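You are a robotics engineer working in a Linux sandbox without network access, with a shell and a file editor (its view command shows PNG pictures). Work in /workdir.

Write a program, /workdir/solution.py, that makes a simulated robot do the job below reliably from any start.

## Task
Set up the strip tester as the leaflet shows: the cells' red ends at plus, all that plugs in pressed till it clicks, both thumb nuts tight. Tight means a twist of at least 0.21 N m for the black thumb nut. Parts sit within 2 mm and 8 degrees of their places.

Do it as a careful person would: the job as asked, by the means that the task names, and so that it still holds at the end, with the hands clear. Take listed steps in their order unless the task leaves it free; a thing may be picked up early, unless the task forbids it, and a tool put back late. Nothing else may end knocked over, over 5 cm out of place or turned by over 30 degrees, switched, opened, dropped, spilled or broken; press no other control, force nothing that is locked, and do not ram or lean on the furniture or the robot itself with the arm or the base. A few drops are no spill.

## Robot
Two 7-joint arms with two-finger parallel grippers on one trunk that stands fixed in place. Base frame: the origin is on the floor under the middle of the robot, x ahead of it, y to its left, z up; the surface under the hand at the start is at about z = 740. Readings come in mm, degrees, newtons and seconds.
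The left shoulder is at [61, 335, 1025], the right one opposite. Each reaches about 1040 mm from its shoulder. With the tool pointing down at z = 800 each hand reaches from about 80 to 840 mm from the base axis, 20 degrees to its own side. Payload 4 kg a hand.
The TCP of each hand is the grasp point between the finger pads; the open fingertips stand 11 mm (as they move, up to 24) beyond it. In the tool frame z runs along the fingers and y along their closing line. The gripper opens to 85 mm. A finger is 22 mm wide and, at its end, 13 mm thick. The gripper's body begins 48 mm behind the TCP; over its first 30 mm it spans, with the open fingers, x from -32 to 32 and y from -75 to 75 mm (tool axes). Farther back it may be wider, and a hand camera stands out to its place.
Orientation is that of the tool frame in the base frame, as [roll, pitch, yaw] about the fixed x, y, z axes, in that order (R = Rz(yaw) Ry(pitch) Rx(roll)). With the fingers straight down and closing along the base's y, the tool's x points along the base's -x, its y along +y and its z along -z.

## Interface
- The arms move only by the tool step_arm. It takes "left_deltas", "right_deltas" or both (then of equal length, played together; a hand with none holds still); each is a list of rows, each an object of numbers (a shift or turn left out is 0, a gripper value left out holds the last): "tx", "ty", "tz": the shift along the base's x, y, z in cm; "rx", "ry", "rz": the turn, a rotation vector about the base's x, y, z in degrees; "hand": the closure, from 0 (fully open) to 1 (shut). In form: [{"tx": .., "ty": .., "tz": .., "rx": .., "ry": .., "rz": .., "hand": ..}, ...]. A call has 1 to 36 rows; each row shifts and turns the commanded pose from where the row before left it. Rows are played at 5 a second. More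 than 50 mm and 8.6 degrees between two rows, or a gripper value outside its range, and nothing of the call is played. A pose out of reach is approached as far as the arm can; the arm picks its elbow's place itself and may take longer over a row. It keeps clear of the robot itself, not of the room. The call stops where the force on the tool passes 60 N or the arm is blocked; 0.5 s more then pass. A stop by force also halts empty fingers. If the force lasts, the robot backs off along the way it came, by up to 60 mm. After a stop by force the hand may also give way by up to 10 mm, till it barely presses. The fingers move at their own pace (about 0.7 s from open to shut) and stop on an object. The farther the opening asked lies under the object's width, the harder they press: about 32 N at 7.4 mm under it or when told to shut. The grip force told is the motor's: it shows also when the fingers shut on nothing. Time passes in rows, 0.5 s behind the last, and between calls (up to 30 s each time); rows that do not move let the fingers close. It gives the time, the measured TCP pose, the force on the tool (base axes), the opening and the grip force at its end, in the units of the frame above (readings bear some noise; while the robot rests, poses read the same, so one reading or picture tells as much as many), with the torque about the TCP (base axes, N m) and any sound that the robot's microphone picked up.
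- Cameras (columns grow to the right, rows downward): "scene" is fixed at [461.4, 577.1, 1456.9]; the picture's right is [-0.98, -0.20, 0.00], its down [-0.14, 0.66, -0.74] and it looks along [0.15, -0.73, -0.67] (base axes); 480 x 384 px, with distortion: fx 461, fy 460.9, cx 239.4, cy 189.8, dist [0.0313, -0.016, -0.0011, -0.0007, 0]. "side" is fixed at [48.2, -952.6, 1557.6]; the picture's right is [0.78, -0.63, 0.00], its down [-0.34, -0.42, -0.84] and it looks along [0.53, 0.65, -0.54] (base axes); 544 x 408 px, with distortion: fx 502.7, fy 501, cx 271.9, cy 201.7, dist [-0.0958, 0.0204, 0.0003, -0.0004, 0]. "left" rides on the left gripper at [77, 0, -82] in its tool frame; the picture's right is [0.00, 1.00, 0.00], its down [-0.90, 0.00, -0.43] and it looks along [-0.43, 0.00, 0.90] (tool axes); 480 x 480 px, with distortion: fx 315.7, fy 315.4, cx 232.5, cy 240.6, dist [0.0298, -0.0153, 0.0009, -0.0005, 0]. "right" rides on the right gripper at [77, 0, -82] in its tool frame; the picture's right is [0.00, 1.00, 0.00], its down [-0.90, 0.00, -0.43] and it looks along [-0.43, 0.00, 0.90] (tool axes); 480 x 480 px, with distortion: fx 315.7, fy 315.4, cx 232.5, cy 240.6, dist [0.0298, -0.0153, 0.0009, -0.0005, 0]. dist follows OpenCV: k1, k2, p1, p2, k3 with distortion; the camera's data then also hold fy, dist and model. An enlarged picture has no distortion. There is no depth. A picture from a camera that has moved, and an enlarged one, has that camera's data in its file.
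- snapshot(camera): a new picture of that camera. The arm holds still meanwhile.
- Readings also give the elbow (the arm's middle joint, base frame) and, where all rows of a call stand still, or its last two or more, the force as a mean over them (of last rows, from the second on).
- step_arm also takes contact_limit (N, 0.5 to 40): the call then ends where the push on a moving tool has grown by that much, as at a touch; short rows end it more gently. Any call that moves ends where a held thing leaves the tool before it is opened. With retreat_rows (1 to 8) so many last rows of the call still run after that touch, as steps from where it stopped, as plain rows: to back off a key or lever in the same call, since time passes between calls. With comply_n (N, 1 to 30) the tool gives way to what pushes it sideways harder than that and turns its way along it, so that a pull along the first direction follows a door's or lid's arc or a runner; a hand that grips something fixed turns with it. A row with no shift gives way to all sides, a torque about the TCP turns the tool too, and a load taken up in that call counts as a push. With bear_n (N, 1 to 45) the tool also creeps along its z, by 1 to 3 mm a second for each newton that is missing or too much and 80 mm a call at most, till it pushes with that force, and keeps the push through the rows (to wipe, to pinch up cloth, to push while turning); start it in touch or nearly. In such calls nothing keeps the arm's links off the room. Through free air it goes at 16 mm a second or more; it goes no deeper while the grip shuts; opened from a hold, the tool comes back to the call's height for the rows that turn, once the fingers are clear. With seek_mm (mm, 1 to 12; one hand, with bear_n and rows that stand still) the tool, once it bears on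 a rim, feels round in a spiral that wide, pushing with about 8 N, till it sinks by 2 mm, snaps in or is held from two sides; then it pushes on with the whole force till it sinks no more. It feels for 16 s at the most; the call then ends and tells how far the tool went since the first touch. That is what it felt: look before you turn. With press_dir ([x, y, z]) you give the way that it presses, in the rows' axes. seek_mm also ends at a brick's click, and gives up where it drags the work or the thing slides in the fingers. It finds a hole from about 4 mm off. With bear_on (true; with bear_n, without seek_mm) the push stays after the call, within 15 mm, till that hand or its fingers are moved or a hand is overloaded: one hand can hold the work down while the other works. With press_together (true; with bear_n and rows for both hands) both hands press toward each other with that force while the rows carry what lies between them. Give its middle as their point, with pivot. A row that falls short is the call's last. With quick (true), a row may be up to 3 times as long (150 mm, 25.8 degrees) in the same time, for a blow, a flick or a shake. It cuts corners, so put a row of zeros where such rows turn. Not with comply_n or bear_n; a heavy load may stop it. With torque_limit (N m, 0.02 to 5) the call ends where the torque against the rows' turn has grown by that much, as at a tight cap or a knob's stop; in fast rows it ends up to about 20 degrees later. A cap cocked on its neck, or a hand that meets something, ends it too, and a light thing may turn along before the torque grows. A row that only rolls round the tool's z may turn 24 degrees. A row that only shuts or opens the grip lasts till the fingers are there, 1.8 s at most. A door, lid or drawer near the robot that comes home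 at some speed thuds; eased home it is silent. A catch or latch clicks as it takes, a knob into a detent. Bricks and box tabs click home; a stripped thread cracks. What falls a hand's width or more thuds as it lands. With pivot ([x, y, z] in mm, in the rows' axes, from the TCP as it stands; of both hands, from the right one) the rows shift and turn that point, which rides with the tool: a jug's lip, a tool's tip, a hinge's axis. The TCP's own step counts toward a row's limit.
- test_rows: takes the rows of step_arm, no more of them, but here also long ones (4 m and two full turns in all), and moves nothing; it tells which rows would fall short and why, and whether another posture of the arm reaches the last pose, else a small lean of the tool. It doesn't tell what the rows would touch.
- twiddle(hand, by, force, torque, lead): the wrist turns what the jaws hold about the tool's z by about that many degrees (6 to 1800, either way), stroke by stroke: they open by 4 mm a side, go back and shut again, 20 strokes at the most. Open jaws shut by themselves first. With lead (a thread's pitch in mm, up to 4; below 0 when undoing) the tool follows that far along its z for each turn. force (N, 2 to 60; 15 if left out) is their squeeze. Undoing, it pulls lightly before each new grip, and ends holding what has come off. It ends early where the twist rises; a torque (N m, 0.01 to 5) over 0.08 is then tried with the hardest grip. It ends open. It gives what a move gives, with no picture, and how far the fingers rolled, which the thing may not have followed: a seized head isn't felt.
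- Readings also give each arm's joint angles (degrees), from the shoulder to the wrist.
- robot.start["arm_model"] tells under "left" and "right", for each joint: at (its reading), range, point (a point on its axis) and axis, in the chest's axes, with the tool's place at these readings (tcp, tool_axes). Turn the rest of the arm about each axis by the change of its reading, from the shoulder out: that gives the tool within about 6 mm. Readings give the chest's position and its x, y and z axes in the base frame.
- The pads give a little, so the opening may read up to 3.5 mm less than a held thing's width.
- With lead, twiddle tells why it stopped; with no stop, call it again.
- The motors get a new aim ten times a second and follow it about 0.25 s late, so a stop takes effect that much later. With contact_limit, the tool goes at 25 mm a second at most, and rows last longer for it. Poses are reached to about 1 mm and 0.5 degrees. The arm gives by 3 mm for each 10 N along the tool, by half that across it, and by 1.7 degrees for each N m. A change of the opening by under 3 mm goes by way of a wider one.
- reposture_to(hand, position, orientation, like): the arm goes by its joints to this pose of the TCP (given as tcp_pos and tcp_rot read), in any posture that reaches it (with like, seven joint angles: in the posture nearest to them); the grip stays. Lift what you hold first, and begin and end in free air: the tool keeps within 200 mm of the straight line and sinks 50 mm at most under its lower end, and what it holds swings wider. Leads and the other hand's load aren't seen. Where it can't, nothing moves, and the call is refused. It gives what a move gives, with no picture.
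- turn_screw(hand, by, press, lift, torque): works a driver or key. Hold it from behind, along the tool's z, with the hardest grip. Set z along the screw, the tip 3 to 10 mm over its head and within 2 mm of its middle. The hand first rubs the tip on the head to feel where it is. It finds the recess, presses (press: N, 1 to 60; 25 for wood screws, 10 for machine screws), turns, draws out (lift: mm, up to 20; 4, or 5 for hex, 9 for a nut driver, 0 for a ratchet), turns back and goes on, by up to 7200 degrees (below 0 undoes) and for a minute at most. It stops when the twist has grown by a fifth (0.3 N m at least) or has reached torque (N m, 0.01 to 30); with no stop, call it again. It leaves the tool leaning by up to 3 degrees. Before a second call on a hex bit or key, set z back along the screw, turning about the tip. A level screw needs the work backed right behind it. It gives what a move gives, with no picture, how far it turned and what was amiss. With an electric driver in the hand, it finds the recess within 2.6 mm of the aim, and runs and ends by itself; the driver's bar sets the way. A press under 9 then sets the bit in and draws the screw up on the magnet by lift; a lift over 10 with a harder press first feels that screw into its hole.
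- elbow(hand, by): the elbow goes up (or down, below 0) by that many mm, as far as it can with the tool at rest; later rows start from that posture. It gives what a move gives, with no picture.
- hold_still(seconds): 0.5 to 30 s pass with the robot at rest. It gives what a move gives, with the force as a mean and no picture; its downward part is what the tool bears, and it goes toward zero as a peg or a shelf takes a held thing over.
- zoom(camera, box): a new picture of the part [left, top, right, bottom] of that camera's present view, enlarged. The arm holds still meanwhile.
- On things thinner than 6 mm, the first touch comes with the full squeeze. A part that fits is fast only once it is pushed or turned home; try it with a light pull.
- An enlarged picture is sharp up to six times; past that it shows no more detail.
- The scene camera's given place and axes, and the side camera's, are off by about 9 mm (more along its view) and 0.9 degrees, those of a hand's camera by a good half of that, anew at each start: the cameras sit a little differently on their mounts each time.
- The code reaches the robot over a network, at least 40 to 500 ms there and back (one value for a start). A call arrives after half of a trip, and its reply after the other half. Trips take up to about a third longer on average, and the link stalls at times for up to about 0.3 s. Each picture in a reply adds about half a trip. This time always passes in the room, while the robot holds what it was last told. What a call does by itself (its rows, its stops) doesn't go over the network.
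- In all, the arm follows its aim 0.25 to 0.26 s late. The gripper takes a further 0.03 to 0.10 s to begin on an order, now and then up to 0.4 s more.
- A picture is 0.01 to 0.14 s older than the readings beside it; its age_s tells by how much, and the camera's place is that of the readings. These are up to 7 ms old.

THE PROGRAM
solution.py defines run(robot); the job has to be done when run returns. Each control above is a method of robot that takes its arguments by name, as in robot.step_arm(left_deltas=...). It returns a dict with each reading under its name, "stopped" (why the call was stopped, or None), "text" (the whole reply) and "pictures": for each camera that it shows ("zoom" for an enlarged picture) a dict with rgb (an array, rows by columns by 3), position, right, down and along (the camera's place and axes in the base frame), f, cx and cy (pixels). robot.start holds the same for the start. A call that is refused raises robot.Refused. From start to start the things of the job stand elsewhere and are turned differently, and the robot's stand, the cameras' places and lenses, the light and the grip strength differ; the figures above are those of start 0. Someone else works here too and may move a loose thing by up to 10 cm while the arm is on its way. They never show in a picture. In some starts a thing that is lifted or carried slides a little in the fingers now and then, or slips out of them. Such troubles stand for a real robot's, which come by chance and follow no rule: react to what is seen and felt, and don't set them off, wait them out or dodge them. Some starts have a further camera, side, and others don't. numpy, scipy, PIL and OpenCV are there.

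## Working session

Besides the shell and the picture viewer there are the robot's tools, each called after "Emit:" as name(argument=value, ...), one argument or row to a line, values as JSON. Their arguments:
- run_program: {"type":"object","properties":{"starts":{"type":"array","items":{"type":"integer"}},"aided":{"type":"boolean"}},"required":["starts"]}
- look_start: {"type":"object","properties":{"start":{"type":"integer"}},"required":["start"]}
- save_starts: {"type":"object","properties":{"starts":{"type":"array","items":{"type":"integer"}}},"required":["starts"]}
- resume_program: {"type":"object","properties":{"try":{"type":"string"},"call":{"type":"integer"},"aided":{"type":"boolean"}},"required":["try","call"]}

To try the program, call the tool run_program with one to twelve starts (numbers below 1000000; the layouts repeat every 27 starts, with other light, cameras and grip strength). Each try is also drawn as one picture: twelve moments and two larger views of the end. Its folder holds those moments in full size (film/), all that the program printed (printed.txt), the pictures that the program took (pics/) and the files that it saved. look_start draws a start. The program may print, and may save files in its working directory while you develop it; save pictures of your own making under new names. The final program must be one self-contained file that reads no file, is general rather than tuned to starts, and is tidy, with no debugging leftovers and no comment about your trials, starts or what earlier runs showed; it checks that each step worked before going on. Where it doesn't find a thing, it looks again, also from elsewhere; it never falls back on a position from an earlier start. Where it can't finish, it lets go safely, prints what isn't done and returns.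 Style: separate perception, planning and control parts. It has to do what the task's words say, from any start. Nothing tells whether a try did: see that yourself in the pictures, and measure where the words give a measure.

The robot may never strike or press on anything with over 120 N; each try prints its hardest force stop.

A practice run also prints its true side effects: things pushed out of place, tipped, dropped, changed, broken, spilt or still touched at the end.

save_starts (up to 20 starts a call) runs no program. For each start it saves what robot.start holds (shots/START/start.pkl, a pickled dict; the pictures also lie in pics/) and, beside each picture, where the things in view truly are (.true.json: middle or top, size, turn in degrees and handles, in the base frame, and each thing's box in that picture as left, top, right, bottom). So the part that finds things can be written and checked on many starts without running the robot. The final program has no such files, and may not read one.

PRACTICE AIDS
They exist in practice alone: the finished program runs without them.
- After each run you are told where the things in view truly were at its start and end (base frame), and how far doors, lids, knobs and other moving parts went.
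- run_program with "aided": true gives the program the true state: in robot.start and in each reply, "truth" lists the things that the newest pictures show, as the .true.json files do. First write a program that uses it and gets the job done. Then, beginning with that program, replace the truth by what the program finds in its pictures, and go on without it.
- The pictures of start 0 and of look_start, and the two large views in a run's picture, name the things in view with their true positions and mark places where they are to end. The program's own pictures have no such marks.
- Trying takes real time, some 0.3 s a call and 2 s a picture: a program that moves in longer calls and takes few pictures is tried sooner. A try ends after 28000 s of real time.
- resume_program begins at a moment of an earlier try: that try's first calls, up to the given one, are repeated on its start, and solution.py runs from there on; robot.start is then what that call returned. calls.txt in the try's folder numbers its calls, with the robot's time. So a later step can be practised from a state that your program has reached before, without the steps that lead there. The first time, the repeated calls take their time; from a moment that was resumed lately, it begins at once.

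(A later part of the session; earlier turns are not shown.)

```bash
cd /workdir; cat src/p8_plan.py src/p9_rig.py
```

```text
# ======================================================================================
# Planning: grasps, routes and viewpoints
# ======================================================================================

BLOCKED = 60.0
REGRASP = 5.0
STEEPEST_LEAN = 63.0
STROKE_STEP = 8


class Relief:
    """The heights of everything on the bench, for telling how much room the hand has."""

    RADII = np.array([0, 1, 2, 3, 5, 7, 10, 14, 20, 30])

    def __init__(self, bench, without=None, sleeved=()):
        """without is a thing to leave out; so are the posts inside the sleeved poses."""
        self.bench = bench
        things = [thing for thing in bench.fixed + bench.loose if thing is not without]
        heights = np.maximum(bench.heights(things), bench.clutter)
        for pose in sleeved:
            cv2.circle(heights, tuple(map(int, bench.cells(pose.p)[::-1])), 7, DECK, -1)
        fragile = grown(bench.heights([thing for thing in bench.fitted if thing.kind.clicks and thing is not without]), 1)
        self.layers = [np.maximum(heights, fragile) + 0.3]
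        for inner, outer in zip(self.RADII[:-2], self.RADII[1:-1]):
            self.layers.append(grown(self.layers[-1], outer, inner) + np.float32(0.7 * (outer - inner)))

    def crowding(self, tools, points, pads):
        """The cost of each tool pose for how near it brings the hand to the table and to things."""
        def cost(world):
            height, cells = world[..., 2], self.bench.cells(world)
            pose, point = np.nonzero(height < self.layers[-1][cells])
            near = cells[0][pose, point], cells[1][pose, point]
            room = self.RADII[sum(height[pose, point] >= layer[near] for layer in self.layers)]
            each = np.interp(room - pads[point], [-9, -4, 0, 1, 2, 3, 5, 7, 10, 14], [45, 22, 9, 6, 3, 1.6, 0.7, 0.35, 0.15, 0])
            each[room == 0] = BLOCKED
            worst = np.zeros(len(world))
            np.maximum.at(worst, pose, each)
            over_table = (height - 0.4 * pads).min(1) - TABLE
            return (0.004 * np.bincount(pose, each, len(world)) + worst
                    + np.interp(over_table, [0.5, 0.9, 1.5, 2.5, 4], [9 * BLOCKED, 4, 1.2, 0.4, 0]))

        return tools.measure(points, cost)

    def shortfall(self, tools, points, margin=20):
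        """How far tool poses must rise for the points that ride with them to pass everything by a margin."""
        def rise(world):
            return (np.maximum(layer[self.bench.cells(world)], TABLE + 0.7 * margin) - world[..., 2]).max(-1)

        layer = self.layers[np.searchsorted(self.RADII, margin)]
        return tools.measure(points, rise) if tools.p.ndim > 1 else rise(tools.apply(points))


class Grasps:
    """Ways to hold a part: tool poses in the part's frame, with the widths held and costs for a poor hold."""

    def __init__(self, poses, widths, costs):
        self.poses, self.widths, self.costs = poses, np.asarray(widths, float), np.asarray(costs, float)

    def __getitem__(self, index):
        return Grasps(self.poses[index], self.widths[index], self.costs[index])


def pinch_grasps(kind, pinch):
    """The grasps on one pair of faces, without those that the part's symmetry repeats."""
    middle, half = (pinch.low + pinch.high) / 2, (pinch.high - pinch.low) / 2
    closing, along = np.eye(3)[pinch.axis], np.eye(3)[1 - pinch.axis]
    width, length, height = 2 * half @ closing, half @ along, half[2]
    face = np.array([middle + u * along + v * UP for u in np.linspace(-length, length, int(1.5 * length) + 1)
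                     for v in np.linspace(-height, height, int(1.5 * height) + 1)])
    turned, poses = [], []
    for angle, sign in itertools.product(np.radians(np.arange(0, 360, 10)), (1, -1)):
        inward = np.sin(angle) * along - np.cos(angle) * UP
        R = np.c_[np.cross(sign * closing, inward), sign * closing, inward]
        if any(np.abs(alike - R).max((1, 2)).min() < 1e-3 for alike in turned):
            continue
        turned.append(kind.turns.R @ R)
        depth = height * abs(np.cos(angle)) + min(length, PAD_HALF_WIDTH + 2) * abs(np.sin(angle))
        for slide in pinch.slides:
            past = (slide - np.clip(slide, -length, length)) * np.sin(angle)
            poses += [Pose(middle + slide * along + (tip - past - fingertip(width)) * inward, R)
                      for tip in np.linspace(-0.5 * depth, depth + 6, 11)]
    poses = Pose.stack(poses)

    def contact(on_pad):
        """The moment and area of the touch. A round side must lie well within the pads, or it is squeezed out."""
        short = fingertip(width) - on_pad[..., 2]
        within = np.minimum(np.minimum(short, 34 - short), PAD_HALF_WIDTH - np.abs(on_pad[..., 0]))
        touch = np.clip((within - 1.5 * (min(length, height) < 1)) / 3, 0, 1) + 1e-9
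        return np.c_[touch @ face, touch.sum(1)]

    moment, area = np.hsplit(poses.inverse().measure(face, contact), [3])
    centre, hold = moment / area, np.minimum(area[:, 0] / (0.75 * area.max()), 1)
    lopsided = np.abs((centre - kind.shape.centre) @ along) / (5 + 0.45 * length)
    points, pads = hand_points(round(width + 2))
    near = np.flatnonzero(points[:, 2] > -95)[::3]
    usable = hold > 0.18
    usable[usable] = poses[usable].measure(points[near], lambda placed: (kind.shape.distance(placed) - 0.5 * pads[near]).min(1)) > 0
    return Grasps(poses, np.full(len(hold), width), 4 * (1 - hold) ** 3 + lopsided ** 2)[usable]


@functools.lru_cache(maxsize=None)
def grasps_of(kind):
    sets = [pinch_grasps(kind, pinch) for pinch in kind.pinches]
    poses = Pose(np.vstack([grasps.poses.p for grasps in sets]), np.vstack([grasps.poses.R for grasps in sets]))
    return Grasps(poses, np.concatenate([grasps.widths for grasps in sets]), np.concatenate([grasps.costs for grasps in sets]))


def with_crowding(base, tools, widths, relief, keeps):
    """Costs of tool poses that hold these widths, with their crowding added.

    The hand is checked ever more finely, and each time only so many poses are kept in each column.
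    """
    costs = base.copy()
    for stride, kept in zip((23, 5, 1), keeps):
        for width in np.unique(widths):
            chosen = np.isfinite(costs) & (widths == width)
            points, pads = hand_points(round(width + 6), round(width))
            costs[chosen] = base[chosen] + relief.crowding(tools[chosen], points[::stride], pads[::stride])
        costs[(costs > base + 2 * BLOCKED) | (costs.argsort(0).argsort(0) >= kept)] = np.inf
    return costs


def stances(arm, kind, pose, grasps, relief, fitting=False, rough=False):
    """For each grasp, the cost and tool pose of the arm's best way to hold a part that has this pose.

    fitting is true where the pose is the part's place on the tester. rough checks fewer points of the hand.
    """
    tools = (pose @ kind.turns)[:, None] @ grasps.poses[None]
    costs = np.full(tools.p.shape[:2], np.inf)
    index = np.nonzero(tools.R[..., 2, 2] < -np.cos(np.radians(STEEPEST_LEAN)))
    if len(index[0]):
        rise, centre = kind.lead + 4 if fitting else 10, pose.apply(kind.shape.centre)
        pivot = np.r_[centre[:2], pose.apply(kind.shape.corners)[:, 2].min()] if fitting else centre
        raised, tipped = arm.eased(tools[index].raised(rise), pivot + rise * UP)
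        tool = raised.raised(-rise)
        cost = (arm.strain(raised) + np.where(tipped < (9 if fitting else 12), (tipped / (2 if fitting else 3)) ** 2, np.inf)
                + (angle_between(tool.R[..., 2], -UP) / 45) ** 2 + np.abs(arm.posture(tool)[2] - arm.joints[6]) / 700)
        tools.p[index], tools.R[index], costs[index] = tool.p, tool.R, cost
        costs = with_crowding(costs, tools, grasps.widths, relief, (8, 2) if rough else (12, 3, 1))
    best = costs.argmin(0), np.arange(costs.shape[1])
    return costs[best], tools[best]


class Move:
    """One carry: the arm, the part, the tool pose and width to take it with, and where it goes.

    Without a goal the part is only fetched to some free spot, however it comes to sit in the fingers.
    """

    def __init__(self, cost, arm, part, pick, width, goal=None, fitting=False):
        self.cost, self.arm, self.part, self.pick, self.width = cost, arm, part, pick, width
        self.goal, self.fitting = goal, fitting


def cheapest(moves):
    return min((move for move in moves if move and np.isfinite(move.cost)), key=lambda move: move.cost, default=None)


def direct_move(bench, arms, parts, goals, busy, fitting=True):
    """The cheapest move that takes one of the parts straight to one of the goals, or None. busy is the arm at work."""
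    kind, moves = parts[0].kind, []
    relief = Relief(bench, parts[0] if len(parts) == 1 else None, goals * (fitting and kind is SLEEVE))
    grasps = grasps_of(kind)
    puts = {arm: np.array([stances(arm, kind, goal, grasps, relief, fitting)[0] for goal in goals]) + grasps.costs
            for arm in arms}
    for part in parts:
        relief = Relief(bench, part)
        for arm, put in puts.items():
            useful = np.flatnonzero(put.min(0) < min(put.min() + 20, 3 * BLOCKED))
            if len(useful):
                costs, picks = stances(arm, kind, part.pose, grasps[useful], relief)
                costs = costs + put[:, useful] + 0.6 * (arm is not busy)
                goal, best = np.unravel_index(costs.argmin(), costs.shape)
                moves.append(Move(costs[goal, best], arm, part, picks[best], grasps.widths[useful[best]], goals[goal], fitting))
    return cheapest(moves)


def loose_holds(part, R):
    """The holds that a tool, turned so, can take on a part, whether or not they are on two faces.

    Gives rows of the TCP's place from the part's middle in the tool's axes, the width, and a cost for a poor hold.
    """
    shape, local = part.kind.shape, Pose(part.centre, R).inverse() @ part.pose
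    corners = local.apply(shape.corners)
    xs, zs = np.arange(corners[:, 0].min() - 17, corners[:, 0].max() + 18), np.arange(corners[:, 2].min(), corners[:, 2].max() + 5)[:42]
    x, z = np.meshgrid(xs, zs, indexing="ij")
    windows = np.arange(11, len(xs) - 11, 4)[:, None] + np.arange(-11, 12)
    sides = [np.max([solid.top(Pose([0, 0, 500], turn([90 * sign, 0, 0])) @ local, x, -sign * z) for solid in shape.solids[:3]], 0)[windows] - 500
             for sign in (1, -1)]
    (high, *higher), (low, *lower) = ([np.maximum.accumulate(side[:, k:23 - k].max(1), 1)[:, 4 - k:len(zs) - k] for k in (0, 2, 4)] for side in sides)
    width = high + low
    slope, taper = width - higher[0] - lower[0], np.minimum(width - higher[1] - lower[1], 8)
    i, j = np.nonzero((width > 4) & (width < 70) & (slope < 2.2) & (np.arange(width.shape[1]) % 2 * (zs[4:] > zs[0] + 14) == 0))
    touch = [(side[i] > outer[i, j, None, None] - 1) & (zs <= zs[4 + j, None, None]) for side, outer in zip(sides, (high, low))]
    one, other = (np.c_[(mask.sum(2) * xs[windows[i]]).sum(1), 0 * i, mask.sum(1) @ zs] / mask.sum((1, 2))[:, None] for mask in touch)
    lever = (one + other) / 2 @ np.cross(R[2], [0, 1, 0]) / (10 + 0.4 * shape.radius)
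    # The middle of each touch should lie well within the pad, most of all where the face goes on beyond the fingertip.
    brink = sum(np.maximum(np.where(mask[np.arange(len(j)), :, 4 + j].any(1), 5, 1.8) - zs[4 + j] + spot[:, 2], 0) ** 2
                + np.maximum(np.abs(spot[:, 0] - xs[windows[i, 11]]) - 4, 0) ** 2 / 2 for mask, spot in zip(touch, (one, other)))
    cost = slope[i, j] ** 2 + taper[i, j] / 4 + 2 * lever ** 2 + 5 * ((one - other) ** 2).sum(1) / width[i, j] ** 2 + brink
    return np.c_[xs[windows[i, 11]], (high - low)[i, j] / 2, zs[4 + j] - fingertip(width[i, j]), width[i, j], cost]


def fetching_move(bench, arms, part, busy):
    """The cheapest way to get hold of a part anyhow, so as to fetch it out of a tight place; or None."""
    longest = part.pose.R[:, np.ptp(part.kind.body, axis=0).argmax()]
    turns = about_z(np.degrees(np.arctan2(longest[1], longest[0]))) @ attitudes(15, (6, 15, 30, 45, 58))
    holds = [loose_holds(part, R) for R in turns]
    R, holds = np.repeat(turns, list(map(len, holds)), 0), np.vstack(holds)
    tools, widths = Pose(part.centre, R) @ Pose(holds[:, :3]), 2 * np.ceil(holds[:, 3] / 2)
    relief, moves = Relief(bench, part), []
    for arm in arms:
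        costs = holds[:, 4] + arm.strain(tools.raised(10)) + (angle_between(R[:, :, 2], -UP) / 45) ** 2 + 0.6 * (arm is not busy)
        costs = with_crowding(costs, tools, widths, relief, (3000, 300, 1))
        moves.append(Move(costs.min() + 2 * REGRASP, arm, part, tools[costs.argmin()], widths[costs.argmin()]))
    return cheapest(moves)


def rest_poses(bench, part, rests):
    """Poses in which a part could be put down: the given ones, turned all round, on the roomiest spots among the things."""
    kind, things = part.kind, [thing for thing in bench.fixed + bench.loose if thing is not part]
    free = np.maximum(bench.heights(things), bench.clutter) == 0
    within = np.zeros(bench.SIZE, np.uint8)
    cv2.fillConvexPoly(within, cv2.convexHull(np.stack(bench.cells(bench.extent)[::-1], 1)), 1)
    room = np.minimum(cv2.distanceTransform(free.astype(np.uint8), cv2.DIST_L2, 3),
                      cv2.distanceTransform(within, cv2.DIST_L2, 3) * 2 + 15 * within)
    spots = 5 * np.argwhere(room[::5, ::5] > 12) + bench.corner
    poses, alike = [], []
    for rest, heading in itertools.product(rests, range(0, 360, 30)):
        pose = Pose(R=about_z(heading)) @ rest
        if len(spots) and not any(np.abs(R - pose.R).max((1, 2)).min() < 1e-3 for R in alike):
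            alike.append(pose.R @ kind.turns.R)
            tops = Part(kind, pose).tops
            footprint = np.vstack([pose.apply(kind.body), tops[(tops[:, 2] > 0) & (tops[:, :2] % 8 == 0).all(1)]])
            space = room[bench.cells(spots[:, None] + footprint[:, :2])].min(1)
            merit = np.minimum(space, 40) - 0.04 * np.linalg.norm(spots - bench.tester.pose.apply([-170, 0, 0])[:2], axis=1)
            merit[space < 6] = -np.inf
            for _ in range(3):
                if np.isfinite(merit.max()):
                    poses.append(pose.shifted([*spots[merit.argmax()], 0]))
                    merit[np.linalg.norm(spots - spots[merit.argmax()], axis=1) < 110] = -np.inf
    return poses


def seat_poses(bench, part):
    """Poses in which a part could be put back on its holder, if no other part is in the way there."""
    poses = [holder.pose @ seat for holder in bench.fixtures for seat in SEATS.get((part.kind, holder.kind), [])]
    taken = grown(bench.heights([other for other in bench.loose if other is not part]), 3) > TABLE + 10
    return [pose for pose in poses if not taken[bench.cells(Part(part.kind, pose).tops)].any()]


def spare_stance(bench, arm, held):
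    """The best tool pose for putting down what the hand holds, in the attitude that it has; or None."""
    relief, part = Relief(bench), Part(held.kind, arm.pose @ held.pose)
    tips = arm.pose.apply(hand_points(round(arm.opening))[0])[:, 2].min()
    rest = held.kind.resting(turn_vector(part.pose.R), max(part.corners[:, 2].min() - tips + 3, 0))
    tools = [pose @ held.pose.inverse() for pose in rest_poses(bench, part, [rest])]
    tools += [tool.swung(about_z(angle), tool.apply(held.centre)) for tool in tools for angle in (90, 180, 270)
              if angle == 180 or held.kind.shape.radius < 30]
    if not tools:
        return None
    tools = Pose.stack(tools)
    costs = arm.strain(tools.raised(20)) + relief.crowding(tools, *bulk([arm.opening, arm.opening + 12]))
    costs += np.linalg.norm(tools.p - arm.pose.p, axis=1) / 200 + np.linalg.norm(tools.R - arm.pose.R, axis=(1, 2)) / 2
    return tools[costs.argmin()] if costs.min() < BLOCKED else None


def staged_move(bench, arms, part, goals, busy):
    """The first move of the cheapest way to a goal on which the part is put down and taken anew, or None."""
    kind, relief = part.kind, Relief(bench, part, goals * (part.kind is SLEEVE))
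    tumbled = (part.pose @ kind.turns).tilt.min() > 45
    rests = rest_poses(bench, part, [kind.upright] + kind.tumbles * int(tumbled)) + seat_poses(bench, part)
    if not rests:
        return None
    grasps = grasps_of(kind)[::2]

    def holds(pose, **options):
        return np.concatenate([stances(arm, kind, pose, grasps, relief, **options)[0] + grasps.costs / 2 for arm in arms])

    between = np.array([holds(rest, rough=True) for rest in rests])
    onward = (between + np.min([holds(goal, fitting=True) for goal in goals], axis=0)).min(1) + REGRASP
    onward = np.minimum(onward, (between + (between + onward[:, None]).min(0)).min(1) + REGRASP)
    costs, moves = (between + holds(part.pose)).min(1) + onward, []
    for index in np.argsort(costs)[:2]:
        move = np.isfinite(costs[index]) and direct_move(bench, arms, [part], [rests[index]], busy, False)
        if move:
            move.cost += onward[index]
            moves.append(move)
    return cheapest(moves)


def cramped(bench, arms, part):
    """Whether there is no good way to take a part by two of its faces where it lies."""
    grasps, relief = grasps_of(part.kind), Relief(bench, part)
    return min((stances(arm, part.kind, part.pose, grasps, relief)[0] + grasps.costs).min() for arm in arms) > 6


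def best_move(bench, arms, parts, goals, busy, direct=True):
    """The next move toward getting one of the parts to one of the goals, or None. Unless direct, it ends on the table."""
    move = direct_move(bench, arms, parts, goals, busy) if direct else None
    if not move or move.cost > 10:
        move = cheapest([move, *[staged_move(bench, arms, part, goals, busy) for part in parts[:2]]])
    if not move or move.cost > 3 * REGRASP:
        move = cheapest([move, *[fetching_move(bench, arms, part, busy) for part in parts[:2] if cramped(bench, arms, part)]])
    return move
# ======================================================================================
# Control: motions and pictures
# ======================================================================================

class Trouble(Exception):
    """Something that keeps the job from going on."""


class Lost(Exception):
    """The part that was held has left the fingers."""


def closure(opening):
    return float(np.clip(1 - opening / FULL_OPENING, 0, 1))


class Rig:
    """Sends motions to the robot, takes pictures, and keeps the readings.

    latches counts the snaps heard, less the pops; pop is where the lower hand was at the last pop.
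    """

    def __init__(self, robot):
        self.robot = robot
        self.arms = [Arm(name, robot.start) for name in ("left", "right")]
        self.latches, self.pop = 0, None

    def call(self, control, **arguments):
        reply = getattr(self.robot, control)(**arguments)
        for arm in self.arms:
            arm.read(reply)
        return self.listen(reply)

    def listen(self, reply):
        sounds = [sound.strip() for line in reply["text"].splitlines() if line.startswith("heard:") for sound in line[6:].split(",")]
        self.latches += sounds.count("snap") - sounds.count("pop")
        if "pop" in sounds:
            self.pop = min((arm.pose.p for arm in self.arms), key=lambda place: place[2])
        return reply

    def follow(self, arm, steps, opening=None, **options):
        """Play one row for each step: a pose to go to, or an opening to wait for. Gives why it was stopped, or None.

        opening is one that the fingers take on the way.
        """
        rows, aim = [], arm.aim
        for step in steps:
            if isinstance(step, Pose):
                change = [*(step.p - aim.p) / 10, *turn_vector(step.R @ aim.R.T)]
                rows.append(dict(zip(("tx", "ty", "tz", "rx", "ry", "rz"), map(float, change))))
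                aim = step
            else:
                rows.append({"hand": closure(step)})
        if opening is not None:
            rows[0]["hand"] = closure(opening)
        for first in range(0, len(rows), 36):
            stopped = self.call("step_arm", **{f"{arm.name}_deltas": rows[first:first + 36]}, **options)["stopped"]
            if stopped:
                break
        arm.settle(None if stopped or "bear_n" in options else aim)
        return stopped

    def glide(self, arm, goal, opening=None):
        """Move straight to a goal, high over the table."""
        if self.follow(arm, in_rows(arm.legs([goal])[0]) + [arm.drawn_in(goal)], opening):
            raise Trouble(f"the {arm.name} arm was stopped on its way")

    def slide(self, arm, goal, stride, **options):
        """Move a short way along a straight line, by so many millimetres a row."""
        return self.follow(arm, [arm.drawn_in(pose) for pose in in_rows([arm.aim, goal], stride, 4)], **options)

    def seek(self, arm, force, width):
        """Feel round for a hole below what the hand holds, and push it in."""
        self.follow(arm, [arm.aim] * 3, bear_n=force, seek_mm=width, press_dir=[0, 0, -1])

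    def relax(self, arm):
        """Give way to the force on the tool till it is slight, so that the hand doesn't spring aside when it comes free."""
        for _ in range(5):
            if arm.loaded:
                self.follow(arm, [arm.aim.shifted(0.8 * arm.give)])

    def release(self, arm, opening, way):
        """Ease off, open the fingers, and shift the tool by way."""
        self.relax(arm)
        self.follow(arm, [opening, *map(arm.drawn_in, in_rows([arm.aim, arm.aim.shifted(way)], 10))])

    def still_holds(self, arm, held):
        """Whether the fingers hold a part as they did. Raises Lost where they are empty."""
        if abs(arm.opening - held.width) > 3.5:
            self.follow(arm, [0, 0])
        if arm.opening < 2.5:
            raise Lost
        return abs(arm.opening - held.width) <= 3.5

    def untangle(self, arm, always=False):
        """From high over the near side of the table, bring the arm home in its usual posture, unless it's there."""
        usual = arm.pose.gap(arm.home)[0] < 30 and arm.swivel < 28 and arm.joints[1] > 5 and not arm.twisted
        if arm.pose.p[2] > TABLE + 220 and arm.pose.p[0] < arm.home.p[0] + 180 and (always or not usual):
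            angles = Rotation.from_matrix(arm.home.R).as_euler("xyz", degrees=True)
            with contextlib.suppress(self.robot.Refused):
                self.call("reposture_to", hand=arm.name, position=arm.home.p.tolist(), orientation=angles.tolist(),
                          like=arm.HOME_JOINTS)
            arm.settle(None)

    def picture(self, arm, centre=None, radius=None):
        """A picture by a hand's camera: the whole view, or enlarged to a radius about a point."""
        corner, size = np.zeros(2), PICTURE_SIZE
        if radius:
            seen = (arm.pose @ arm.camera).local(centre)
            size = int(np.clip(2 * arm.focal * radius / max(seen[2], 1.0), 80, PICTURE_SIZE))
            corner = np.clip(seen[:2] / max(seen[2], 1.0) * arm.focal + arm.principal - size / 2, 0, PICTURE_SIZE - size)
        left, top = map(int, corner)
        reply = self.listen(self.robot.zoom(camera=arm.name, box=[left, top, left + size, top + size]))
        return View(reply["pictures"]["zoom"], arm)

    def room_views(self):
        """New pictures by all the cameras."""
        return [View(self.robot.snapshot(camera=name)["pictures"][name]) for name in self.robot.start["pictures"]]
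```

```bash
cd /workdir; head -c 29000 src/p10_job.py
```

```text
# ======================================================================================
# Control: the job
# ======================================================================================

TIGHT = 0.21
MOST_TRIES = 30
MOST_SCANS = 24


class Job:
    """Surveys the bench and fits the parts in the leaflet's order, checking each."""

    def __init__(self, robot):
        self.rig = Rig(robot)
        self.arms = self.rig.arms
        self.bench = None
        self.busy = None
        self.shaken = False
        self.scans = 0

    # ---- Getting about

    def park(self, arm, held=None, afresh=False):
        """Take an arm home, and see that it has its usual posture there. Gives whether it got there."""
        if not arm.twisted:
            self.rig.follow(arm, route(Relief(self.bench), arm, arm.home, *bulk([arm.opening], held)))
        if arm.pose.gap(arm.home)[0] > 100:
            way = [arm.aim, arm.aim.raised(arm.home.p[2] - arm.aim.p[2]), Pose(arm.home.p + [60, -100 * arm.side, 0], arm.aim.R)]
            self.rig.follow(arm, [arm.drawn_in(pose) for pose in in_rows(way, 30)])
        self.rig.untangle(arm, afresh)
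        return arm.pose.gap(arm.home)[0] < 100

    def employ(self, arm):
        """Have only this arm out over the bench."""
        if self.busy not in (None, arm) and not (self.park(self.busy) or self.park(self.busy)):
            raise Trouble(f"the {self.busy.name} arm could not be taken out of the way")
        self.busy = arm

    def travel(self, arm, goal, opening=None, held=None, relief=None):
        """Move through free air to a goal, if need be by way of a fresh posture. Gives whether the hand got there."""
        relief = relief or Relief(self.bench)
        points, pads = bulk([arm.opening, opening or arm.opening], held)
        for again in (False, True):
            if again or arm.twisted:
                self.park(arm, held, True)
            if self.rig.follow(arm, route(relief, arm, goal, points, pads), opening):
                return False
            distance, angle = arm.pose.gap(arm.drawn_in(goal))
            if distance < 5 and angle < 3:
                return True
        arm.shunned.append(goal)
        return False

    # ---- Looking

    def survey(self):
        """Find the tester, calibrate the hand cameras on it, and map the parts and the clutter."""
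        guess = rough_tester([View(picture) for picture in self.rig.robot.start["pictures"].values()])
        for attempt in range(3):
            if attempt or guess is None:
                for arm in self.arms:
                    self.rig.glide(arm, arm.home.shifted([-60 * attempt, 0, 0]))
                guess = rough_tester(self.rig.room_views())
            if guess is None:
                continue
            rows, closeups, scouts = self.sweep(guess)
            views = [view for row in rows for view in row]
            tester = calibrate(views + closeups, guess)
            if tester:
                break
        else:
            raise Trouble("the tester was not found")
        white_balance(views, tester)
        self.bench = bench = Bench(tester)
        bench.add_loose(find_parts(views, tester.apply([-30, 0, 0]), (320, KIT_WIDTH + 15), bench.missing, bench.fixed))
        bench.fixtures = find_parts(views, tester.apply([-170, 0, 0]), (110, 290), dict.fromkeys(HOLDERS, 1),
                                    bench.fixed + bench.loose)
        bench.map_clutter(np.vstack([stereo_points(a, b) for row in rows + scouts for a, b in zip(row, row[1:])]))

    def sweep(self, tester):
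        """Take the survey's pictures: rows of views of the table, close views of the tester, and pairs of the leaflets."""
        def look(arm, station, *zoom):
            self.rig.glide(arm, station)
            return self.rig.picture(arm, *zoom)

        rows, closeups, scouts = [], [], []
        for arm in self.arms:
            self.rig.glide(arm, arm.home)
            self.rig.untangle(arm)
        for arm in self.arms:
            near, far = survey_stations(arm, tester)
            rows.append([look(arm, station) for station in near])
            closeups.append(look(arm, tester_station(arm, tester), tester.apply([0, -20, 0]), 130))
            rows.append([look(arm, station) for station in far])
            scouts.append([look(arm, station) for station in scout_stations(arm, tester)])
            self.rig.glide(arm, arm.home)
            self.rig.untangle(arm)
        return rows, closeups, scouts

    def look_round(self, target, radius=None):
        """Pictures of a point from several sides: whole views, or enlarged to a radius about it."""
        relief, views = Relief(self.bench), []
        arm = min(self.arms, key=lambda arm: vantage(relief, arm, target, -UP, 300)[1] + (arm is not self.busy))
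        self.employ(arm)
        for sight in [(0.1, 0.35, -1), (0.45, 0, -1), (0.1, -0.35, -1), (-0.2, 0, -1)]:
            pose, cost = vantage(relief, arm, target, sight, 300)
            if np.isfinite(cost):
                self.travel(arm, pose, FULL_OPENING, relief=relief)
                views.append(self.rig.picture(arm, target, radius))
        return views

    def examine(self, part, reach=12):
        """Look closely for a loose part within reach of where it's thought to be. Gives whether it was found and entered."""
        bench, views = self.bench, self.look_round(part.centre, part.kind.shape.radius + reach + 6)
        found = likeliest(part.kind, views, part.centre, reach, bench.ground(), bench.solid, [part.pose])
        if found and bench.trust(found[0]) > SURE:
            found[0].examined = True
            bench.add_loose(found[:1])
            return True
        return False

    def verify(self, part):
        """Whether close pictures from several sides show a part sitting at its place on the tester."""
        views = self.look_round(part.centre, part.kind.shape.radius + 12)
        seen = refit(part, views, self.blockers(part), [1.5, 1.5, 1.5, 2, 2, 2], (2, 1.2, 0.8))
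        proud = seen.corners[:, 2].max() - part.corners[:, 2].max()
        return seen.score > 0.85 * SURE and seen.sits_at(part.pose, 3.5 if part.kind.clicks else 2.7, 5) and proud < 3.7

    def confirm(self, part):
        """Check on a part that is entered as fitted. If it isn't in its place, find it."""
        if not self.verify(part):
            self.bench.fitted.remove(part)
            self.search(part.kind, part.centre)

    def search(self, kind, near):
        """Look for the missing parts of a kind: at the open places near a point, round that point, then all over the table."""
        bench = self.bench
        for other, place in next(filter(None, open_places(bench))):
            part = Part(kind, place)
            if other is kind and bench.missing[kind] and np.linalg.norm((place.p - near)[:2]) < 35 and self.verify(part):
                part.slack = kind.clicks or kind is NUT
                bench.fitted.append(part)
        spots = [bench.tester.pose.apply([x, y, 0]) for x in (-160, 60) for y in (-330, -110, 110, 330)]
        for spot in [near] + sorted(spots, key=lambda spot: np.linalg.norm(spot - near)):
            if bench.missing[kind]:
                self.scan(np.r_[spot[:2], TABLE + 20])

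    def scan(self, spot):
        """Look round a spot: check the loose parts that should be there, and enter the missing ones that are."""
        self.scans += 1
        if self.scans > MOST_SCANS:
            raise Trouble("the search led nowhere")
        bench, views = self.bench, self.look_round(spot)
        for part in list(bench.loose):
            if np.linalg.norm((part.centre - spot)[:2]) < 110 and len(views_of(part, views)) > 2:
                seen = settle(part, views, self.blockers(part))
                if seen.score < 1.25 * FOUND:
                    bench.loose.remove(part)
                elif seen.score > SURE and not seen.sits_at(part.pose, 1.5, 3):
                    bench.loose[bench.loose.index(part)] = seen
        for sought in bench.missing:
            found = likeliest(sought, views, spot, 160, bench.ground(), bench.solid)
            for part in found[:2]:
                if bench.missing[sought] and part.score > 0.75 * found[0].score:
                    self.examine(part)

    def blockers(self, part):
        """The things that may hide a part."""
        return [thing.placed for thing in self.bench.solid if thing is not part]

    def sight(self, arm, part, spread, reaches):
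        """A part as a close picture from where the hand is shows it."""
        view = self.rig.picture(arm, part.centre, max(part.kind.shape.radius + 20, 40))
        return refit(part, [view], self.blockers(part), spread, reaches)

    # ---- Handling

    def approach(self, move, opening):
        """Bring the open fingers just over a part, by a close look at it. Gives the part as seen and the pick, or None."""
        arm, part, bench = move.arm, move.part, self.bench
        relief, points = Relief(bench), bulk([opening])[0]
        self.employ(arm)
        if not self.travel(arm, hover(relief, arm, move.pick, points), opening, relief=relief):
            return None
        seen = self.sight(arm, part, [3, 3, 0, 0, 0, 6], (3, 2, 1.2, 0.8))
        if seen.score < PLAIN and not part.examined:
            bench.loose.remove(part)
            if seen.score < 0.7 * FOUND or not self.examine(seen):
                self.search(part.kind, part.centre)
            return None
        if seen.score < SURE:
            seen = part
        distance, angle = seen.pose.gap(part.pose)
        pick = seen.pose @ part.pose.inverse() @ move.pick
        bench.loose[bench.loose.index(part)], seen.examined = seen, part.examined
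        rise = np.clip(relief.shortfall(pick, points, 7) + 8, 25, 70)
        if distance < 3 and angle < 4 and self.travel(arm, pick.shifted(rise * way_out(pick)), relief=relief):
            return seen, pick
        return None

    def take(self, move):
        """Pick up a part. Gives it with its pose in the tool's frame, or None."""
        arm, rig = move.arm, self.rig
        opening = roomy_opening(Relief(self.bench, move.part), move.pick, move.width)
        part, pick = self.approach(move, opening) or (None, None)
        if not part:
            return None
        self.bench.loose.remove(part)
        start, ceiling = arm.aim, pick.p[2] + np.ptp(part.corners[:, 2]) / 10
        for stride in (5, 2, 2, 2):
            if rig.slide(arm, pick, stride, contact_limit=5) or arm.pose.gap(pick)[0] < 1.8 and arm.pose.p[2] < ceiling:
                break
        if arm.pose.gap(pick)[0] < 3:
            rig.follow(arm, [0])
            held = Held(part.kind, arm.pose.inverse() @ part.pose, part.score, None if move.goal else arm.opening)
            held.examined = part.examined
            if arm.opening > 2.5 and abs(arm.opening - held.width) < 3:
                stuck = rig.slide(arm, arm.aim.raised(6), 3, contact_limit=12) or rig.slide(arm, arm.aim.raised(22), 9)
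                if rig.still_holds(arm, held) and not stuck or arm.pose.p[2] > pick.p[2] + 20:
                    return held
        rig.release(arm, opening, start.p - arm.aim.p)
        for either in self.arms:
            either.shunned += [pick, pick @ Pose(R=about_z(180))]
        self.search(part.kind, part.centre)
        return None

    def bring(self, arm, held, goal, fitting):
        """Carry a part to just over a goal and see how it sits in the fingers.

        Gives the part as held and the tool pose that puts it at the goal; that is None if it can't be done.
        """
        kind, relief, examined, held = held.kind, Relief(self.bench), held.examined, held.squared()
        snug = Relief(self.bench, sleeved=[goal]) if fitting and kind is SLEEVE else relief
        for _ in range(2):
            cost, tool = holding_stance(snug, arm, held, goal, fitting)
            if not self.rig.still_holds(arm, held) or cost > 2 * BLOCKED:
                return held, None
            cargo = held.pose.apply(kind.shape.points)
            above = tool.raised(max(kind.lead * fitting + 18, relief.shortfall(tool, cargo, 5) + 14))
            arrived = self.travel(arm, above, held=held, relief=relief)
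            if not (self.rig.still_holds(arm, held) and arrived):
                return held, None
            seen = seen_in_hand(held, self.rig.picture(arm, arm.pose.apply(held.centre), max(kind.shape.radius + 12, 30)))
            if seen.score < SURE:
                return held, tool if examined or not fitting else None
            distance, angle = seen.pose.gap(held.pose)
            tool, held = tool @ held.pose @ seen.pose.inverse(), seen
            if distance < 3 and angle < 4:
                break
        return held, tool

    def insert(self, arm, held, tool, goal):
        """Lower the held part to the tool pose that puts it at a goal. Gives whether it went all the way down."""
        rig, kind, latches = self.rig, held.kind, self.rig.latches
        tipped = Part(kind, goal).corners[:, 2].min() - Part(kind, tool @ held.pose).corners[:, 2].min()

        def short():
            return arm.pose.p[2] - tool.p[2] - np.clip(tipped, 0, 2)

        def latched():
            return kind.clicks and rig.latches > latches

        def down():
            return short() < (7 if latched() else 1.8 if kind is STRIP else 2.5)

        def lower(x=0.0, y=0.0):
            """From just over the rim, make up for the arm's error and come down till something is touched."""
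            rig.relax(arm)
            arm.settle(None)
            line = tool.shifted(self.bench.tester.pose.R @ [x, y, 0])
            way = [arm.aim, line.raised(kind.lead + 3), line.raised(-6 if kind.clicks else -3)]
            rig.follow(arm, [arm.drawn_in(pose) for pose in in_rows(way, 2.5, 2)], contact_limit=7 if kind is SLEEVE else 4)

        rig.slide(arm, tool.raised(kind.lead + 4), 4, contact_limit=4)
        lower()
        if kind.clicks and not latched() and short() < -4:
            return False
        if kind is STRIP:
            # Rubbing round on the pins would work the blocks loose, so the strip is lifted for each new try.
            for aside in [(0, 1.3), (0, -1.3), (1.3, 0), (-1.3, 0), (0, 0)]:
                if rig.still_holds(arm, held) and not down():
                    lower(*aside)
        else:
            # A sleeve can catch twice: on the top of its post, and where the thread ends.
            for _ in range(1 + (kind is SLEEVE)):
                if rig.still_holds(arm, held) and not down() and (kind.clicks or short() > 5):
                    rig.seek(arm, 10, 4)
        if rig.still_holds(arm, held) and not (down() and latched() == kind.clicks):
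            force = 14 if kind.clicks else 7
            rig.slide(arm, arm.aim.raised(-max(short(), 0) - force - 1), 1.5, contact_limit=force)
        if kind is CELL and latched():
            rig.slide(arm, arm.aim.raised(-max(short(), 0) - 4), 1, contact_limit=8)
        return down()

    def let_go(self, arm, held):
        """Open the fingers and draw them off the part. Gives the part where it was left."""
        part, tool = Part(held.kind, arm.pose @ held.pose), arm.pose
        opening = roomy_opening(Relief(self.bench, sleeved=[part.pose] * (held.kind is SLEEVE)), tool, held.width)
        self.bench.loose.append(part)
        height = np.clip(Relief(self.bench).shortfall(tool, bulk([opening])[0], 7) + 5, 15, 60)
        self.rig.release(arm, opening, height * way_out(tool))
        self.bench.loose.remove(part)
        return part

    def set_down(self, arm, held, rest=None):
        """Put the held part on the table: in a given pose if that can be done, else on any free spot as it is held."""
        tool = None
        if rest:
            held, tool = self.bring(arm, held, rest, False)
        for _ in range(3):
            if tool is None:
                tool = spare_stance(self.bench, arm, held)
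                tool = tool if tool and self.travel(arm, tool.raised(30), held=held) else None
                self.rig.still_holds(arm, held)
        if tool is None:
            raise Trouble(f"the {held.kind.name} could not be put down")
        self.rig.slide(arm, tool.raised(-12), 2.5, contact_limit=3)
        part = self.let_go(arm, Held(held.kind, held.pose, held.score, arm.opening))
        flat = laid_flat(part.kind, part.pose)
        if flat and rest:
            self.bench.add_loose([Part(part.kind, flat)])
        elif not self.examine(part, 35):
            self.search(part.kind, part.centre)

    def fit(self, arm, held, goal):
        """Fit the held part to its place and check it. Where it doesn't go home, put it down."""
        for _ in range(2):
            held, tool = self.bring(arm, held, goal, True)
            if tool is None:
                break
            if self.insert(arm, held, tool, goal):
                self.let_go(arm, held)
                part = Part(held.kind, goal)
                part.slack = part.kind.clicks or part.kind is NUT
                return self.inspect(arm, part, tool)
            self.rig.relax(arm)
            self.rig.slide(arm, tool.raised(held.kind.lead + 18), 5)
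        self.shaken |= held.kind in (STRIP, PLATE)
        self.set_down(arm, held, best_seat(self.bench, arm, held))

    def inspect(self, arm, part, tool):
        """See whether a part that was let go at a tool pose sits in its place. If so, enter it as fitted; else find it."""
        bench = self.bench
        bench.fitted.append(part)
        self.travel(arm, hover(Relief(bench), arm, tool, bulk([arm.opening])[0]))
        seen = self.sight(arm, part, [1.5, 1.5, 0, 0, 0, 2], (2, 1.2, 0.8))
        if not (seen.score > SURE and seen.sits_at(part.pose, 2.2, 4)):
            self.confirm(part)
        elif part.kind is STOP:
            part.pose = seen.pose

    def press(self, part):
        """Press a fitted part with the shut fingertips, till it snaps home or has borne a firm push."""
        rig, latches = self.rig, self.rig.latches
        arm, tool = pressing_stance(Relief(self.bench, part), self.arms, part)
        part.slack = False
        if arm:
            self.employ(arm)
        if arm and self.travel(arm, tool.raised(15), 0.1):
            for force in (11, 18):
                if rig.latches <= latches:
                    rig.slide(arm, tool.raised(7), 4)
                    rig.slide(arm, tool.raised(-force), 2, contact_limit=force)
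                    rig.relax(arm)
                    rig.slide(arm, arm.aim.raised(12), 3)
        self.confirm(part)

    def tighten(self, nut):
        """Run a thumb nut down its post stroke by stroke, and turn it tight."""
        rig, bench = self.rig, self.bench
        down = nut.pose.raised(-NUT_TRAVEL)
        arm, stroke = nut_stroke(Relief(bench, nut), self.arms, down, self.busy)
        if arm:
            self.employ(arm)
        if not (arm and self.travel(arm, stroke[0].raised(30), 38)):
            raise Trouble("a thumb nut is out of reach")
        rig.slide(arm, stroke[0].raised(1), 5, contact_limit=5)
        arc, stride = STROKE_STEP * (len(stroke) - 1), 24 if angle_between(stroke[0].R[:, 2], -UP) < 5 else 16

        def at(angle):
            return stroke[0].swung(about_z(-angle), down.p)

        def swing(first, last):
            return [at(angle) for angle in np.linspace(first, last, int(abs(last - first) / stride) + 2)[1:]]

        def reached():
            return (stroke[0].heading - arm.pose.heading + 20) % 360 - 20

        def comes_tight():
            """Turn on in small steps, aiming at a good margin; the more the pads slip, the less of it is asked."""
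            rig.follow(arm, [0])
            for angle in np.arange(reached(), arc, 3)[1:16]:
                rig.follow(arm, [at(angle)])
                twists.append((arm.torque + np.cross(arm.pose.p - down.p, arm.force) / 1000)[2])
                margin = max(0.11 - 0.002 * len(twists), 0.035)
                if twists[-1] > TIGHT + 0.18 or np.mean(sorted(twists)[-2:]) > TIGHT + margin:
                    return True
            return False

        twists = [0.0]
        for _ in range(int(1.6 * 360 * NUT_TRAVEL / THREAD_PITCH / arc) + 3):
            if rig.follow(arm, [24, *swing(0, arc)], quick=True, torque_limit=0.13) and comes_tight():
                rig.release(arm, 38, 30 * UP)
                bench.fitted.remove(nut)
                return self.inspect(arm, Part(NUT, down), arm.pose.raised(-30))
            rig.follow(arm, [38, *[pose.raised(1) for pose in swing(reached(), 0)]], quick=True)
        raise Trouble("a thumb nut did not come tight")

    # ---- The whole

    def carry_out(self, move):
        """Make a move. Where the part is lost on the way, find it again."""
        arm, kind = move.arm, move.part.kind
        try:
            held = self.take(move)
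            if held:
                (self.fit if move.fitting else self.set_down)(arm, held, move.goal)
        except Lost:
            self.shaken = True
            self.rig.slide(arm, arm.aim.raised(30), 10)
            self.search(kind, arm.pose.p + fingertip(0) * arm.pose.R[:, 2])

    def count_latches(self):
        """Set the snaps and pops that were heard against the plugged parts, to know whether any needs a press."""
        plugged = [part for part in self.bench.fitted if part.kind.clicks]
        if self.rig.latches >= len(plugged):
            for part in plugged:
                part.slack = False
        elif self.rig.pop is not None:
            self.bench.loosen(self.rig.pop)
        self.rig.pop = None

    def audit(self):
        """After a mishap, check the fitted parts that nothing holds down yet."""
        fitted, self.shaken = self.bench.fitted, False
        if not any(part.kind is PLATE for part in fitted):
            for part in [part for part in fitted if part.kind in (STOP, STRIP)]:
                self.confirm(part)

    def advance(self):
        """Do what comes next: make a fitted part fast, clear the tester of a stray part, or fit the leaflet's next part."""
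        bench = self.bench
        for part in bench.fitted:
            if part.slack and not bench.strays:
                return self.tighten(part) if part.kind is NUT else self.press(part)
        parts = bench.strays[:1]
        if parts:
            kind, self.shaken = parts[0].kind, True
            goals = [place for step in open_places(bench) for other, place in step if other is kind]
        elif self.shaken:
            return self.audit()
        else:
            kind, goals = next_places(bench)
            parts = [part for part in bench.loose if part.kind is kind]
        if not parts:
            self.search(kind, bench.tester.centre)
            if bench.missing[kind] and not any(part.kind is kind for part in bench.loose):
                raise Trouble(f"the next {kind.name} was not found")
            return None
        move = best_move(bench, self.arms, parts, goals, self.busy, not bench.strays)
        if move is None:
            raise Trouble(f"no way to fit the next {kind.name} was found")
        return self.carry_out(move)

    def undone(self):
        """What is still to do, in words."""
        if not self.bench:
            return ["everything"]
        return ([f"{kind.name} (not fitted)" for step in open_places(self.bench) for kind, _ in step]
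                + [f"{part.kind.name} (not fast)" for part in self.bench.fitted if part.slack])

    def do(self):
        """Do the job, for as long as it gets on."""
        self.survey()
        most = tries = 0
        while self.undone():
            if len(self.bench.fitted) > most:
                most, tries, self.scans = len(self.bench.fitted), 0, 0
                for arm in self.arms:
                    arm.shunned.clear()
            tries += 1
            if tries > MOST_TRIES:
                raise Trouble("the tries led nowhere")
            self.advance()
            self.count_latches()

    def finish(self):
        """Lay down what the hand may still hold, and take it clear of the bench."""
        arm = self.busy
        if arm:
            if arm.squeeze > 5 and arm.opening > 2.5:
                self.rig.slide(arm, arm.aim.raised(TABLE - arm.aim.p[2]), 5, contact_limit=3)
                self.rig.release(arm, arm.opening + 12, 40 * UP)
            self.park(arm)


def run(robot):
    job = Job(robot)
    try:
        job.do()
    except Exception as trouble:
        print(f"Stopped: {trouble}. Not done: {', '.join(job.undone())}.")
    job.finish()
```

```bash
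cd /workdir; tail -c +29001 src/p10_job.py; cat src/p8b_route.py
```

```text
def open_places(bench):
    """For each step of the leaflet, the kinds and poses of the places that are still empty."""
    places = [[(kind, bench.tester.pose @ pose) for kind, pose in step] for step in LEAFLET]
    return [[(kind, pose) for kind, pose in step if not any(part.kind is kind and part.sits_at(pose, 9, 9) for part in bench.fitted)]
            for step in places]


def next_places(bench):
    """The kind to fit next by the leaflet, and the places that are open to it.

    The row of blocks grows outward from one slot, so that no block has to go between two others.
    The strip goes midway between the end stops, which have some play.
    """
    step = next(filter(None, open_places(bench)))
    kind = step[0][0]
    places = [pose for other, pose in step if other is kind]
    if kind is BLOCK:
        places = ([pose for pose in places if any(np.linalg.norm(part.pose.p - pose.p) < 25 for part in bench.fitted)]
                  or [min(places, key=lambda pose: abs(pose.p[1]))])
    if kind is STRIP:
        middle = np.mean([part.pose.p for part in bench.fitted if part.kind is STOP], axis=0)
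        places = [Pose([*middle[:2], pose.p[2]], pose.R) for pose in places]
    return kind, places


def way_out(tool):
    """The direction, as nearly straight up as can be, in which open fingers come off a part."""
    return unit(UP - tool.R[2, 1] * tool.R[:, 1])


def roomy_opening(relief, tool, width):
    """The opening that leaves the fingers most room on both sides, toward the part and toward its neighbours."""
    width = round(width)
    return min((width + extra for extra in (6, 9, 13, 18)), key=lambda opening: 8 / (opening - width)
               + relief.crowding(tool[None], *hand_points(opening, width))[0])


def bulk(openings, held=None):
    """Sparse points in the tool's frame on the hand, at these openings, and on what it holds; and their pads."""
    points, pads = hand_points(4 * int(max(openings) / 4 + 1), 4 * int(min(openings) / 4))
    keep = (pads > 0) & (np.arange(len(pads)) % 2 == 0) | (np.arange(len(pads)) % 5 == 0)
    cargo = held.pose.apply(held.kind.shape.points[::4]) if held else np.zeros((0, 3))
    return np.vstack([points[keep], cargo]), np.r_[pads[keep], np.zeros(len(cargo))]


def route(relief, arm, goal, points, pads):
    """Rows of poses that take the hand and its load through free air to a goal, slowly where room is short."""
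    def cost(legs):
        poses = Pose.stack([pose for leg in legs for pose in in_rows(leg, 16)])
        tight = np.clip(relief.shortfall(poses, points) / 20, 0, 2)
        flipping = np.clip(5 - arm.posture(poses)[3].min(), 0, 12)
        return (0.1 * len(tight) + 0.5 * tight.sum() + np.minimum(arm.strain(poses), 8).max() + flipping
                + relief.crowding(poses[tight > 0], points, pads + 5).sum())

    top = max(arm.aim.p[2], goal.p[2])
    detours = [[Pose([end.p[0] - pull, end.p[1], top + lift], end.R) for end in (arm.aim, goal)]
               for lift in (0, 20, 45, 80, 140) for pull in (0, 50, 110, 180)]
    rows = []
    for leg in min((arm.legs([*corners, goal]) for corners in [[], *detours]), key=cost):
        if max(leg[0].gap(leg[-1])) > 0.5 or not rows:
            tight = relief.shortfall(Pose.stack(leg), points) > 0
            for k in range(len(leg) - 1):
                rows += in_rows(leg[k:k + 2], 16, 4.2) if tight[k:k + 2].any() else in_rows(leg[k:k + 2])
            rows.append(leg[-1])
    return rows


def hover(relief, arm, tool, points):
    """A pose in free air from which the camera sees what lies between the fingers at a tool pose."""
    pose = arm.drawn_in(tool.shifted(25 * UP - 60 * tool.R[:, 2]))
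    return arm.drawn_in(pose.raised(np.clip(relief.shortfall(pose, points, 10), 0, 40)))


@functools.lru_cache(maxsize=None)
def attitudes(step, leans):
    """Tool orientations all round, step degrees apart: upright, and leaning by so much to all sides."""
    leans = [(0, 0)] + [(lean * np.cos(a), lean * np.sin(a)) for lean in leans for a in np.arange(12) * np.pi / 6]
    return np.array([tool_axes(yaw, lean) for yaw in range(-180, 180, step) for lean in leans])


def vantages(arm, target, sight, distance):
    """Tool poses from which the camera sees a target at a distance, with costs for strain and for missing a line of sight."""
    R = attitudes(20, (12, 24, 36))
    lines = R @ [-0.26, 0, 0.966]
    poses = Pose(target - distance * lines - R @ CAMERA_MOUNT.p, R)
    return poses, arm.strain(poses) + (angle_between(lines, sight) / 15) ** 2 + np.abs(arm.posture(poses)[2] - arm.joints[6]) / 120


def vantage(relief, arm, target, sight, distance):
    """The best free pose for looking at a target along a line of sight, and its cost."""
    poses, costs = vantages(arm, target, sight, distance)
    costs = costs + np.where(relief.shortfall(poses, bulk([FULL_OPENING])[0]) > -5, np.inf, 0)
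    return poses[costs.argmin()], costs.min()


def survey_stations(arm, tester):
    """Tool poses for two rows of views, three each, that cover the arm's half of the table from well above it."""
    def station(x, y, yaw, lean):
        R = tool_axes(arm.side * yaw, (lean, 0))
        return Pose(tester.apply([x, arm.side * y, 306]) - R @ CAMERA_MOUNT.p, R)

    return [station(-250, y, 25, 0) for y in (270, 160, 50)], [station(10, y, 165, 20) for y in (50, 160, 270)]


def tester_station(arm, tester):
    """The tool pose for a close view of the tester."""
    for lean in range(0, 40, 4):
        R = tool_axes(arm.side * 90, (lean, 0))
        pose = Pose(tester.apply([0, -10, 0]) - R @ (CAMERA_MOUNT.p + [-72, 0, 229]), R)
        if arm.strain(pose) < 1:
            break
    return pose


def scout_stations(arm, tester):
    """Two tool poses side by side, clear of the leaflets, that show the leaflets and what lies at their feet."""
    poses, costs = vantages(arm, tester.apply([150, arm.side * 270, 0]), [0.5, 0, -0.87], 420)
    beside = poses.shifted(50 * poses.R[:, :, 1])
    safe = (poses.p[:, 2] > TABLE + 210) & (np.maximum(poses.p[:, 0], beside.p[:, 0]) < tester.p[0] + 20)
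    best = np.where(safe, costs + arm.strain(beside), np.inf).argmin()
    return poses[best], beside[best]


def holding_stance(relief, arm, held, goal, fitting):
    """The cost and tool pose for bringing a part, as it is held, to a goal."""
    costs, tools = stances(arm, held.kind, goal, Grasps(held.pose.inverse()[None], [held.width], [0]), relief, fitting)
    return costs[0], tools[0]


def best_seat(bench, arm, held):
    """The pose on its holder to which a part is best brought as it is held, or None."""
    relief = Relief(bench)
    return min(seat_poses(bench, held), key=lambda seat: holding_stance(relief, arm, held, seat, False)[0], default=None)


def tips_at(height, lean, opening, overhang):
    """A tool pose, leaning by so many degrees, whose fingertips' lowest edge is at a height and overhangs the origin."""
    R, side = tool_axes(0, (lean, 0)), 1 if lean >= 0 else -1
    return Pose([-side * overhang, 0, height] - R @ [side * PAD_HALF_WIDTH, 0, fingertip(opening)], R)


def ring(pose, step):
    """A pose turned clockwise about its own z, step by step, all the way round."""
    return Pose.stack([pose @ Pose(R=about_z(-angle)) for angle in range(0, 360, step)])


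def pressing_stance(relief, arms, part):
    """The arm and tool pose with which shut fingertips best rest on top of a fitted part, or (None, None).

    On a block their edge stays outside the pins, between which it would wedge.
    """
    top, options = Pose([*part.centre[:2], part.corners[:, 2].max()]), []
    for arm, lean in itertools.product(arms, range(-40, 41, 10)):
        tools = ring(top, 15) @ tips_at(0, lean, 0, 10 if part.kind is BLOCK else 11 - abs(lean) / 4)
        costs = arm.strain(tools.raised(15)) + relief.crowding(tools, *hand_points(0)) + (lean / 25) ** 2
        options.append((costs.min(), arm, tools[costs.argmin()]))
    cost, arm, tool = min(options, key=lambda option: option[0])
    return (arm, tool) if cost < BLOCKED else (None, None)


def nut_stroke(relief, arms, nut, busy):
    """The arm and the tool poses of the best clockwise stroke about a thumb nut's axis, or (None, None)."""
    options = []
    points, pads = hand_points(38, 28)
    for arm, lean in itertools.product(arms, (0, -12, 12, -22, 22, -32, 32, -42, 42)):
        tools = ring(nut, STROKE_STEP) @ tips_at(-4.5, lean, 28, 11 - abs(lean) / 4)
        costs = arm.strain(tools) + relief.crowding(tools, points[::3], pads[::3] + 2)
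        for first, count in itertools.product(range(len(costs)), range(4, 32)):
            index = (first + np.arange(count)) % len(costs)
            cost = costs[index].max() + 0.3 * costs[index].mean() + 40 / count + abs(lean) / 60 + 0.3 * (arm is not busy)
            options.append((cost, arm, tools, index))
    cost, arm, tools, index = min(options, key=lambda option: option[0])
    return (arm, [tools[k] for k in index]) if cost < BLOCKED else (None, None)
```

```bash
cd /workdir; for d in runs/028_*; do echo $d; grep -B3 -E '\. release|\. relax' $d/log.txt | grep comes_tight | tail -8 | sed -E 's/.*T \[ *(-?[0-9]+) +(-?[0-9]+) +(-?[0-9]+)\].*/\3/' | tr '\n' ' '; grep -c -i 'crack' $d/log.txt; grep -o 'HEARD:[a-z ]*' $d/log.txt | sort | uniq -c | tr '\n' ' '; echo; done; ls runs/028_start321; cat runs/028_start321/printed.txt
```

```text
runs/028_start299
32 26 40 30 32 36 0
     12 HEARD:snap 
runs/028_start300
26 32 35 10 12 28 0
      1 HEARD:pop      13 HEARD:snap 
runs/028_start309
19 33 34 -5 11 24 0
     12 HEARD:snap 
runs/028_start312
15 28 33 26 30 31 0
      1 HEARD:pop      13 HEARD:snap 
runs/028_start313
23 36 36 25 16 41 0
     12 HEARD:snap 
runs/028_start315
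25 24 39 28 26 43 0
     12 HEARD:snap 
runs/028_start319
25 34 35 27 34 36 0
     12 HEARD:snap 
runs/028_start320
23 33 33 20 33 38 0
     12 HEARD:snap 
runs/028_start321
29 26 34 19 30 35 0
     12 HEARD:snap 
runs/028_start322
13 30 33 15 23 35 0
      1 HEARD:pop      13 HEARD:snap 
runs/028_start323
17 30 40 22 28 36 0
      1 HEARD:pop      13 HEARD:snap 
runs/028_start344
28 28 43 28 33 24 0
     12 HEARD:snap 
calls.txt
film
film.png
log.pkl
log.txt
pics
printed.txt
solution.py
fitted 20 t 1542.2 MB 360 cpu 553
```

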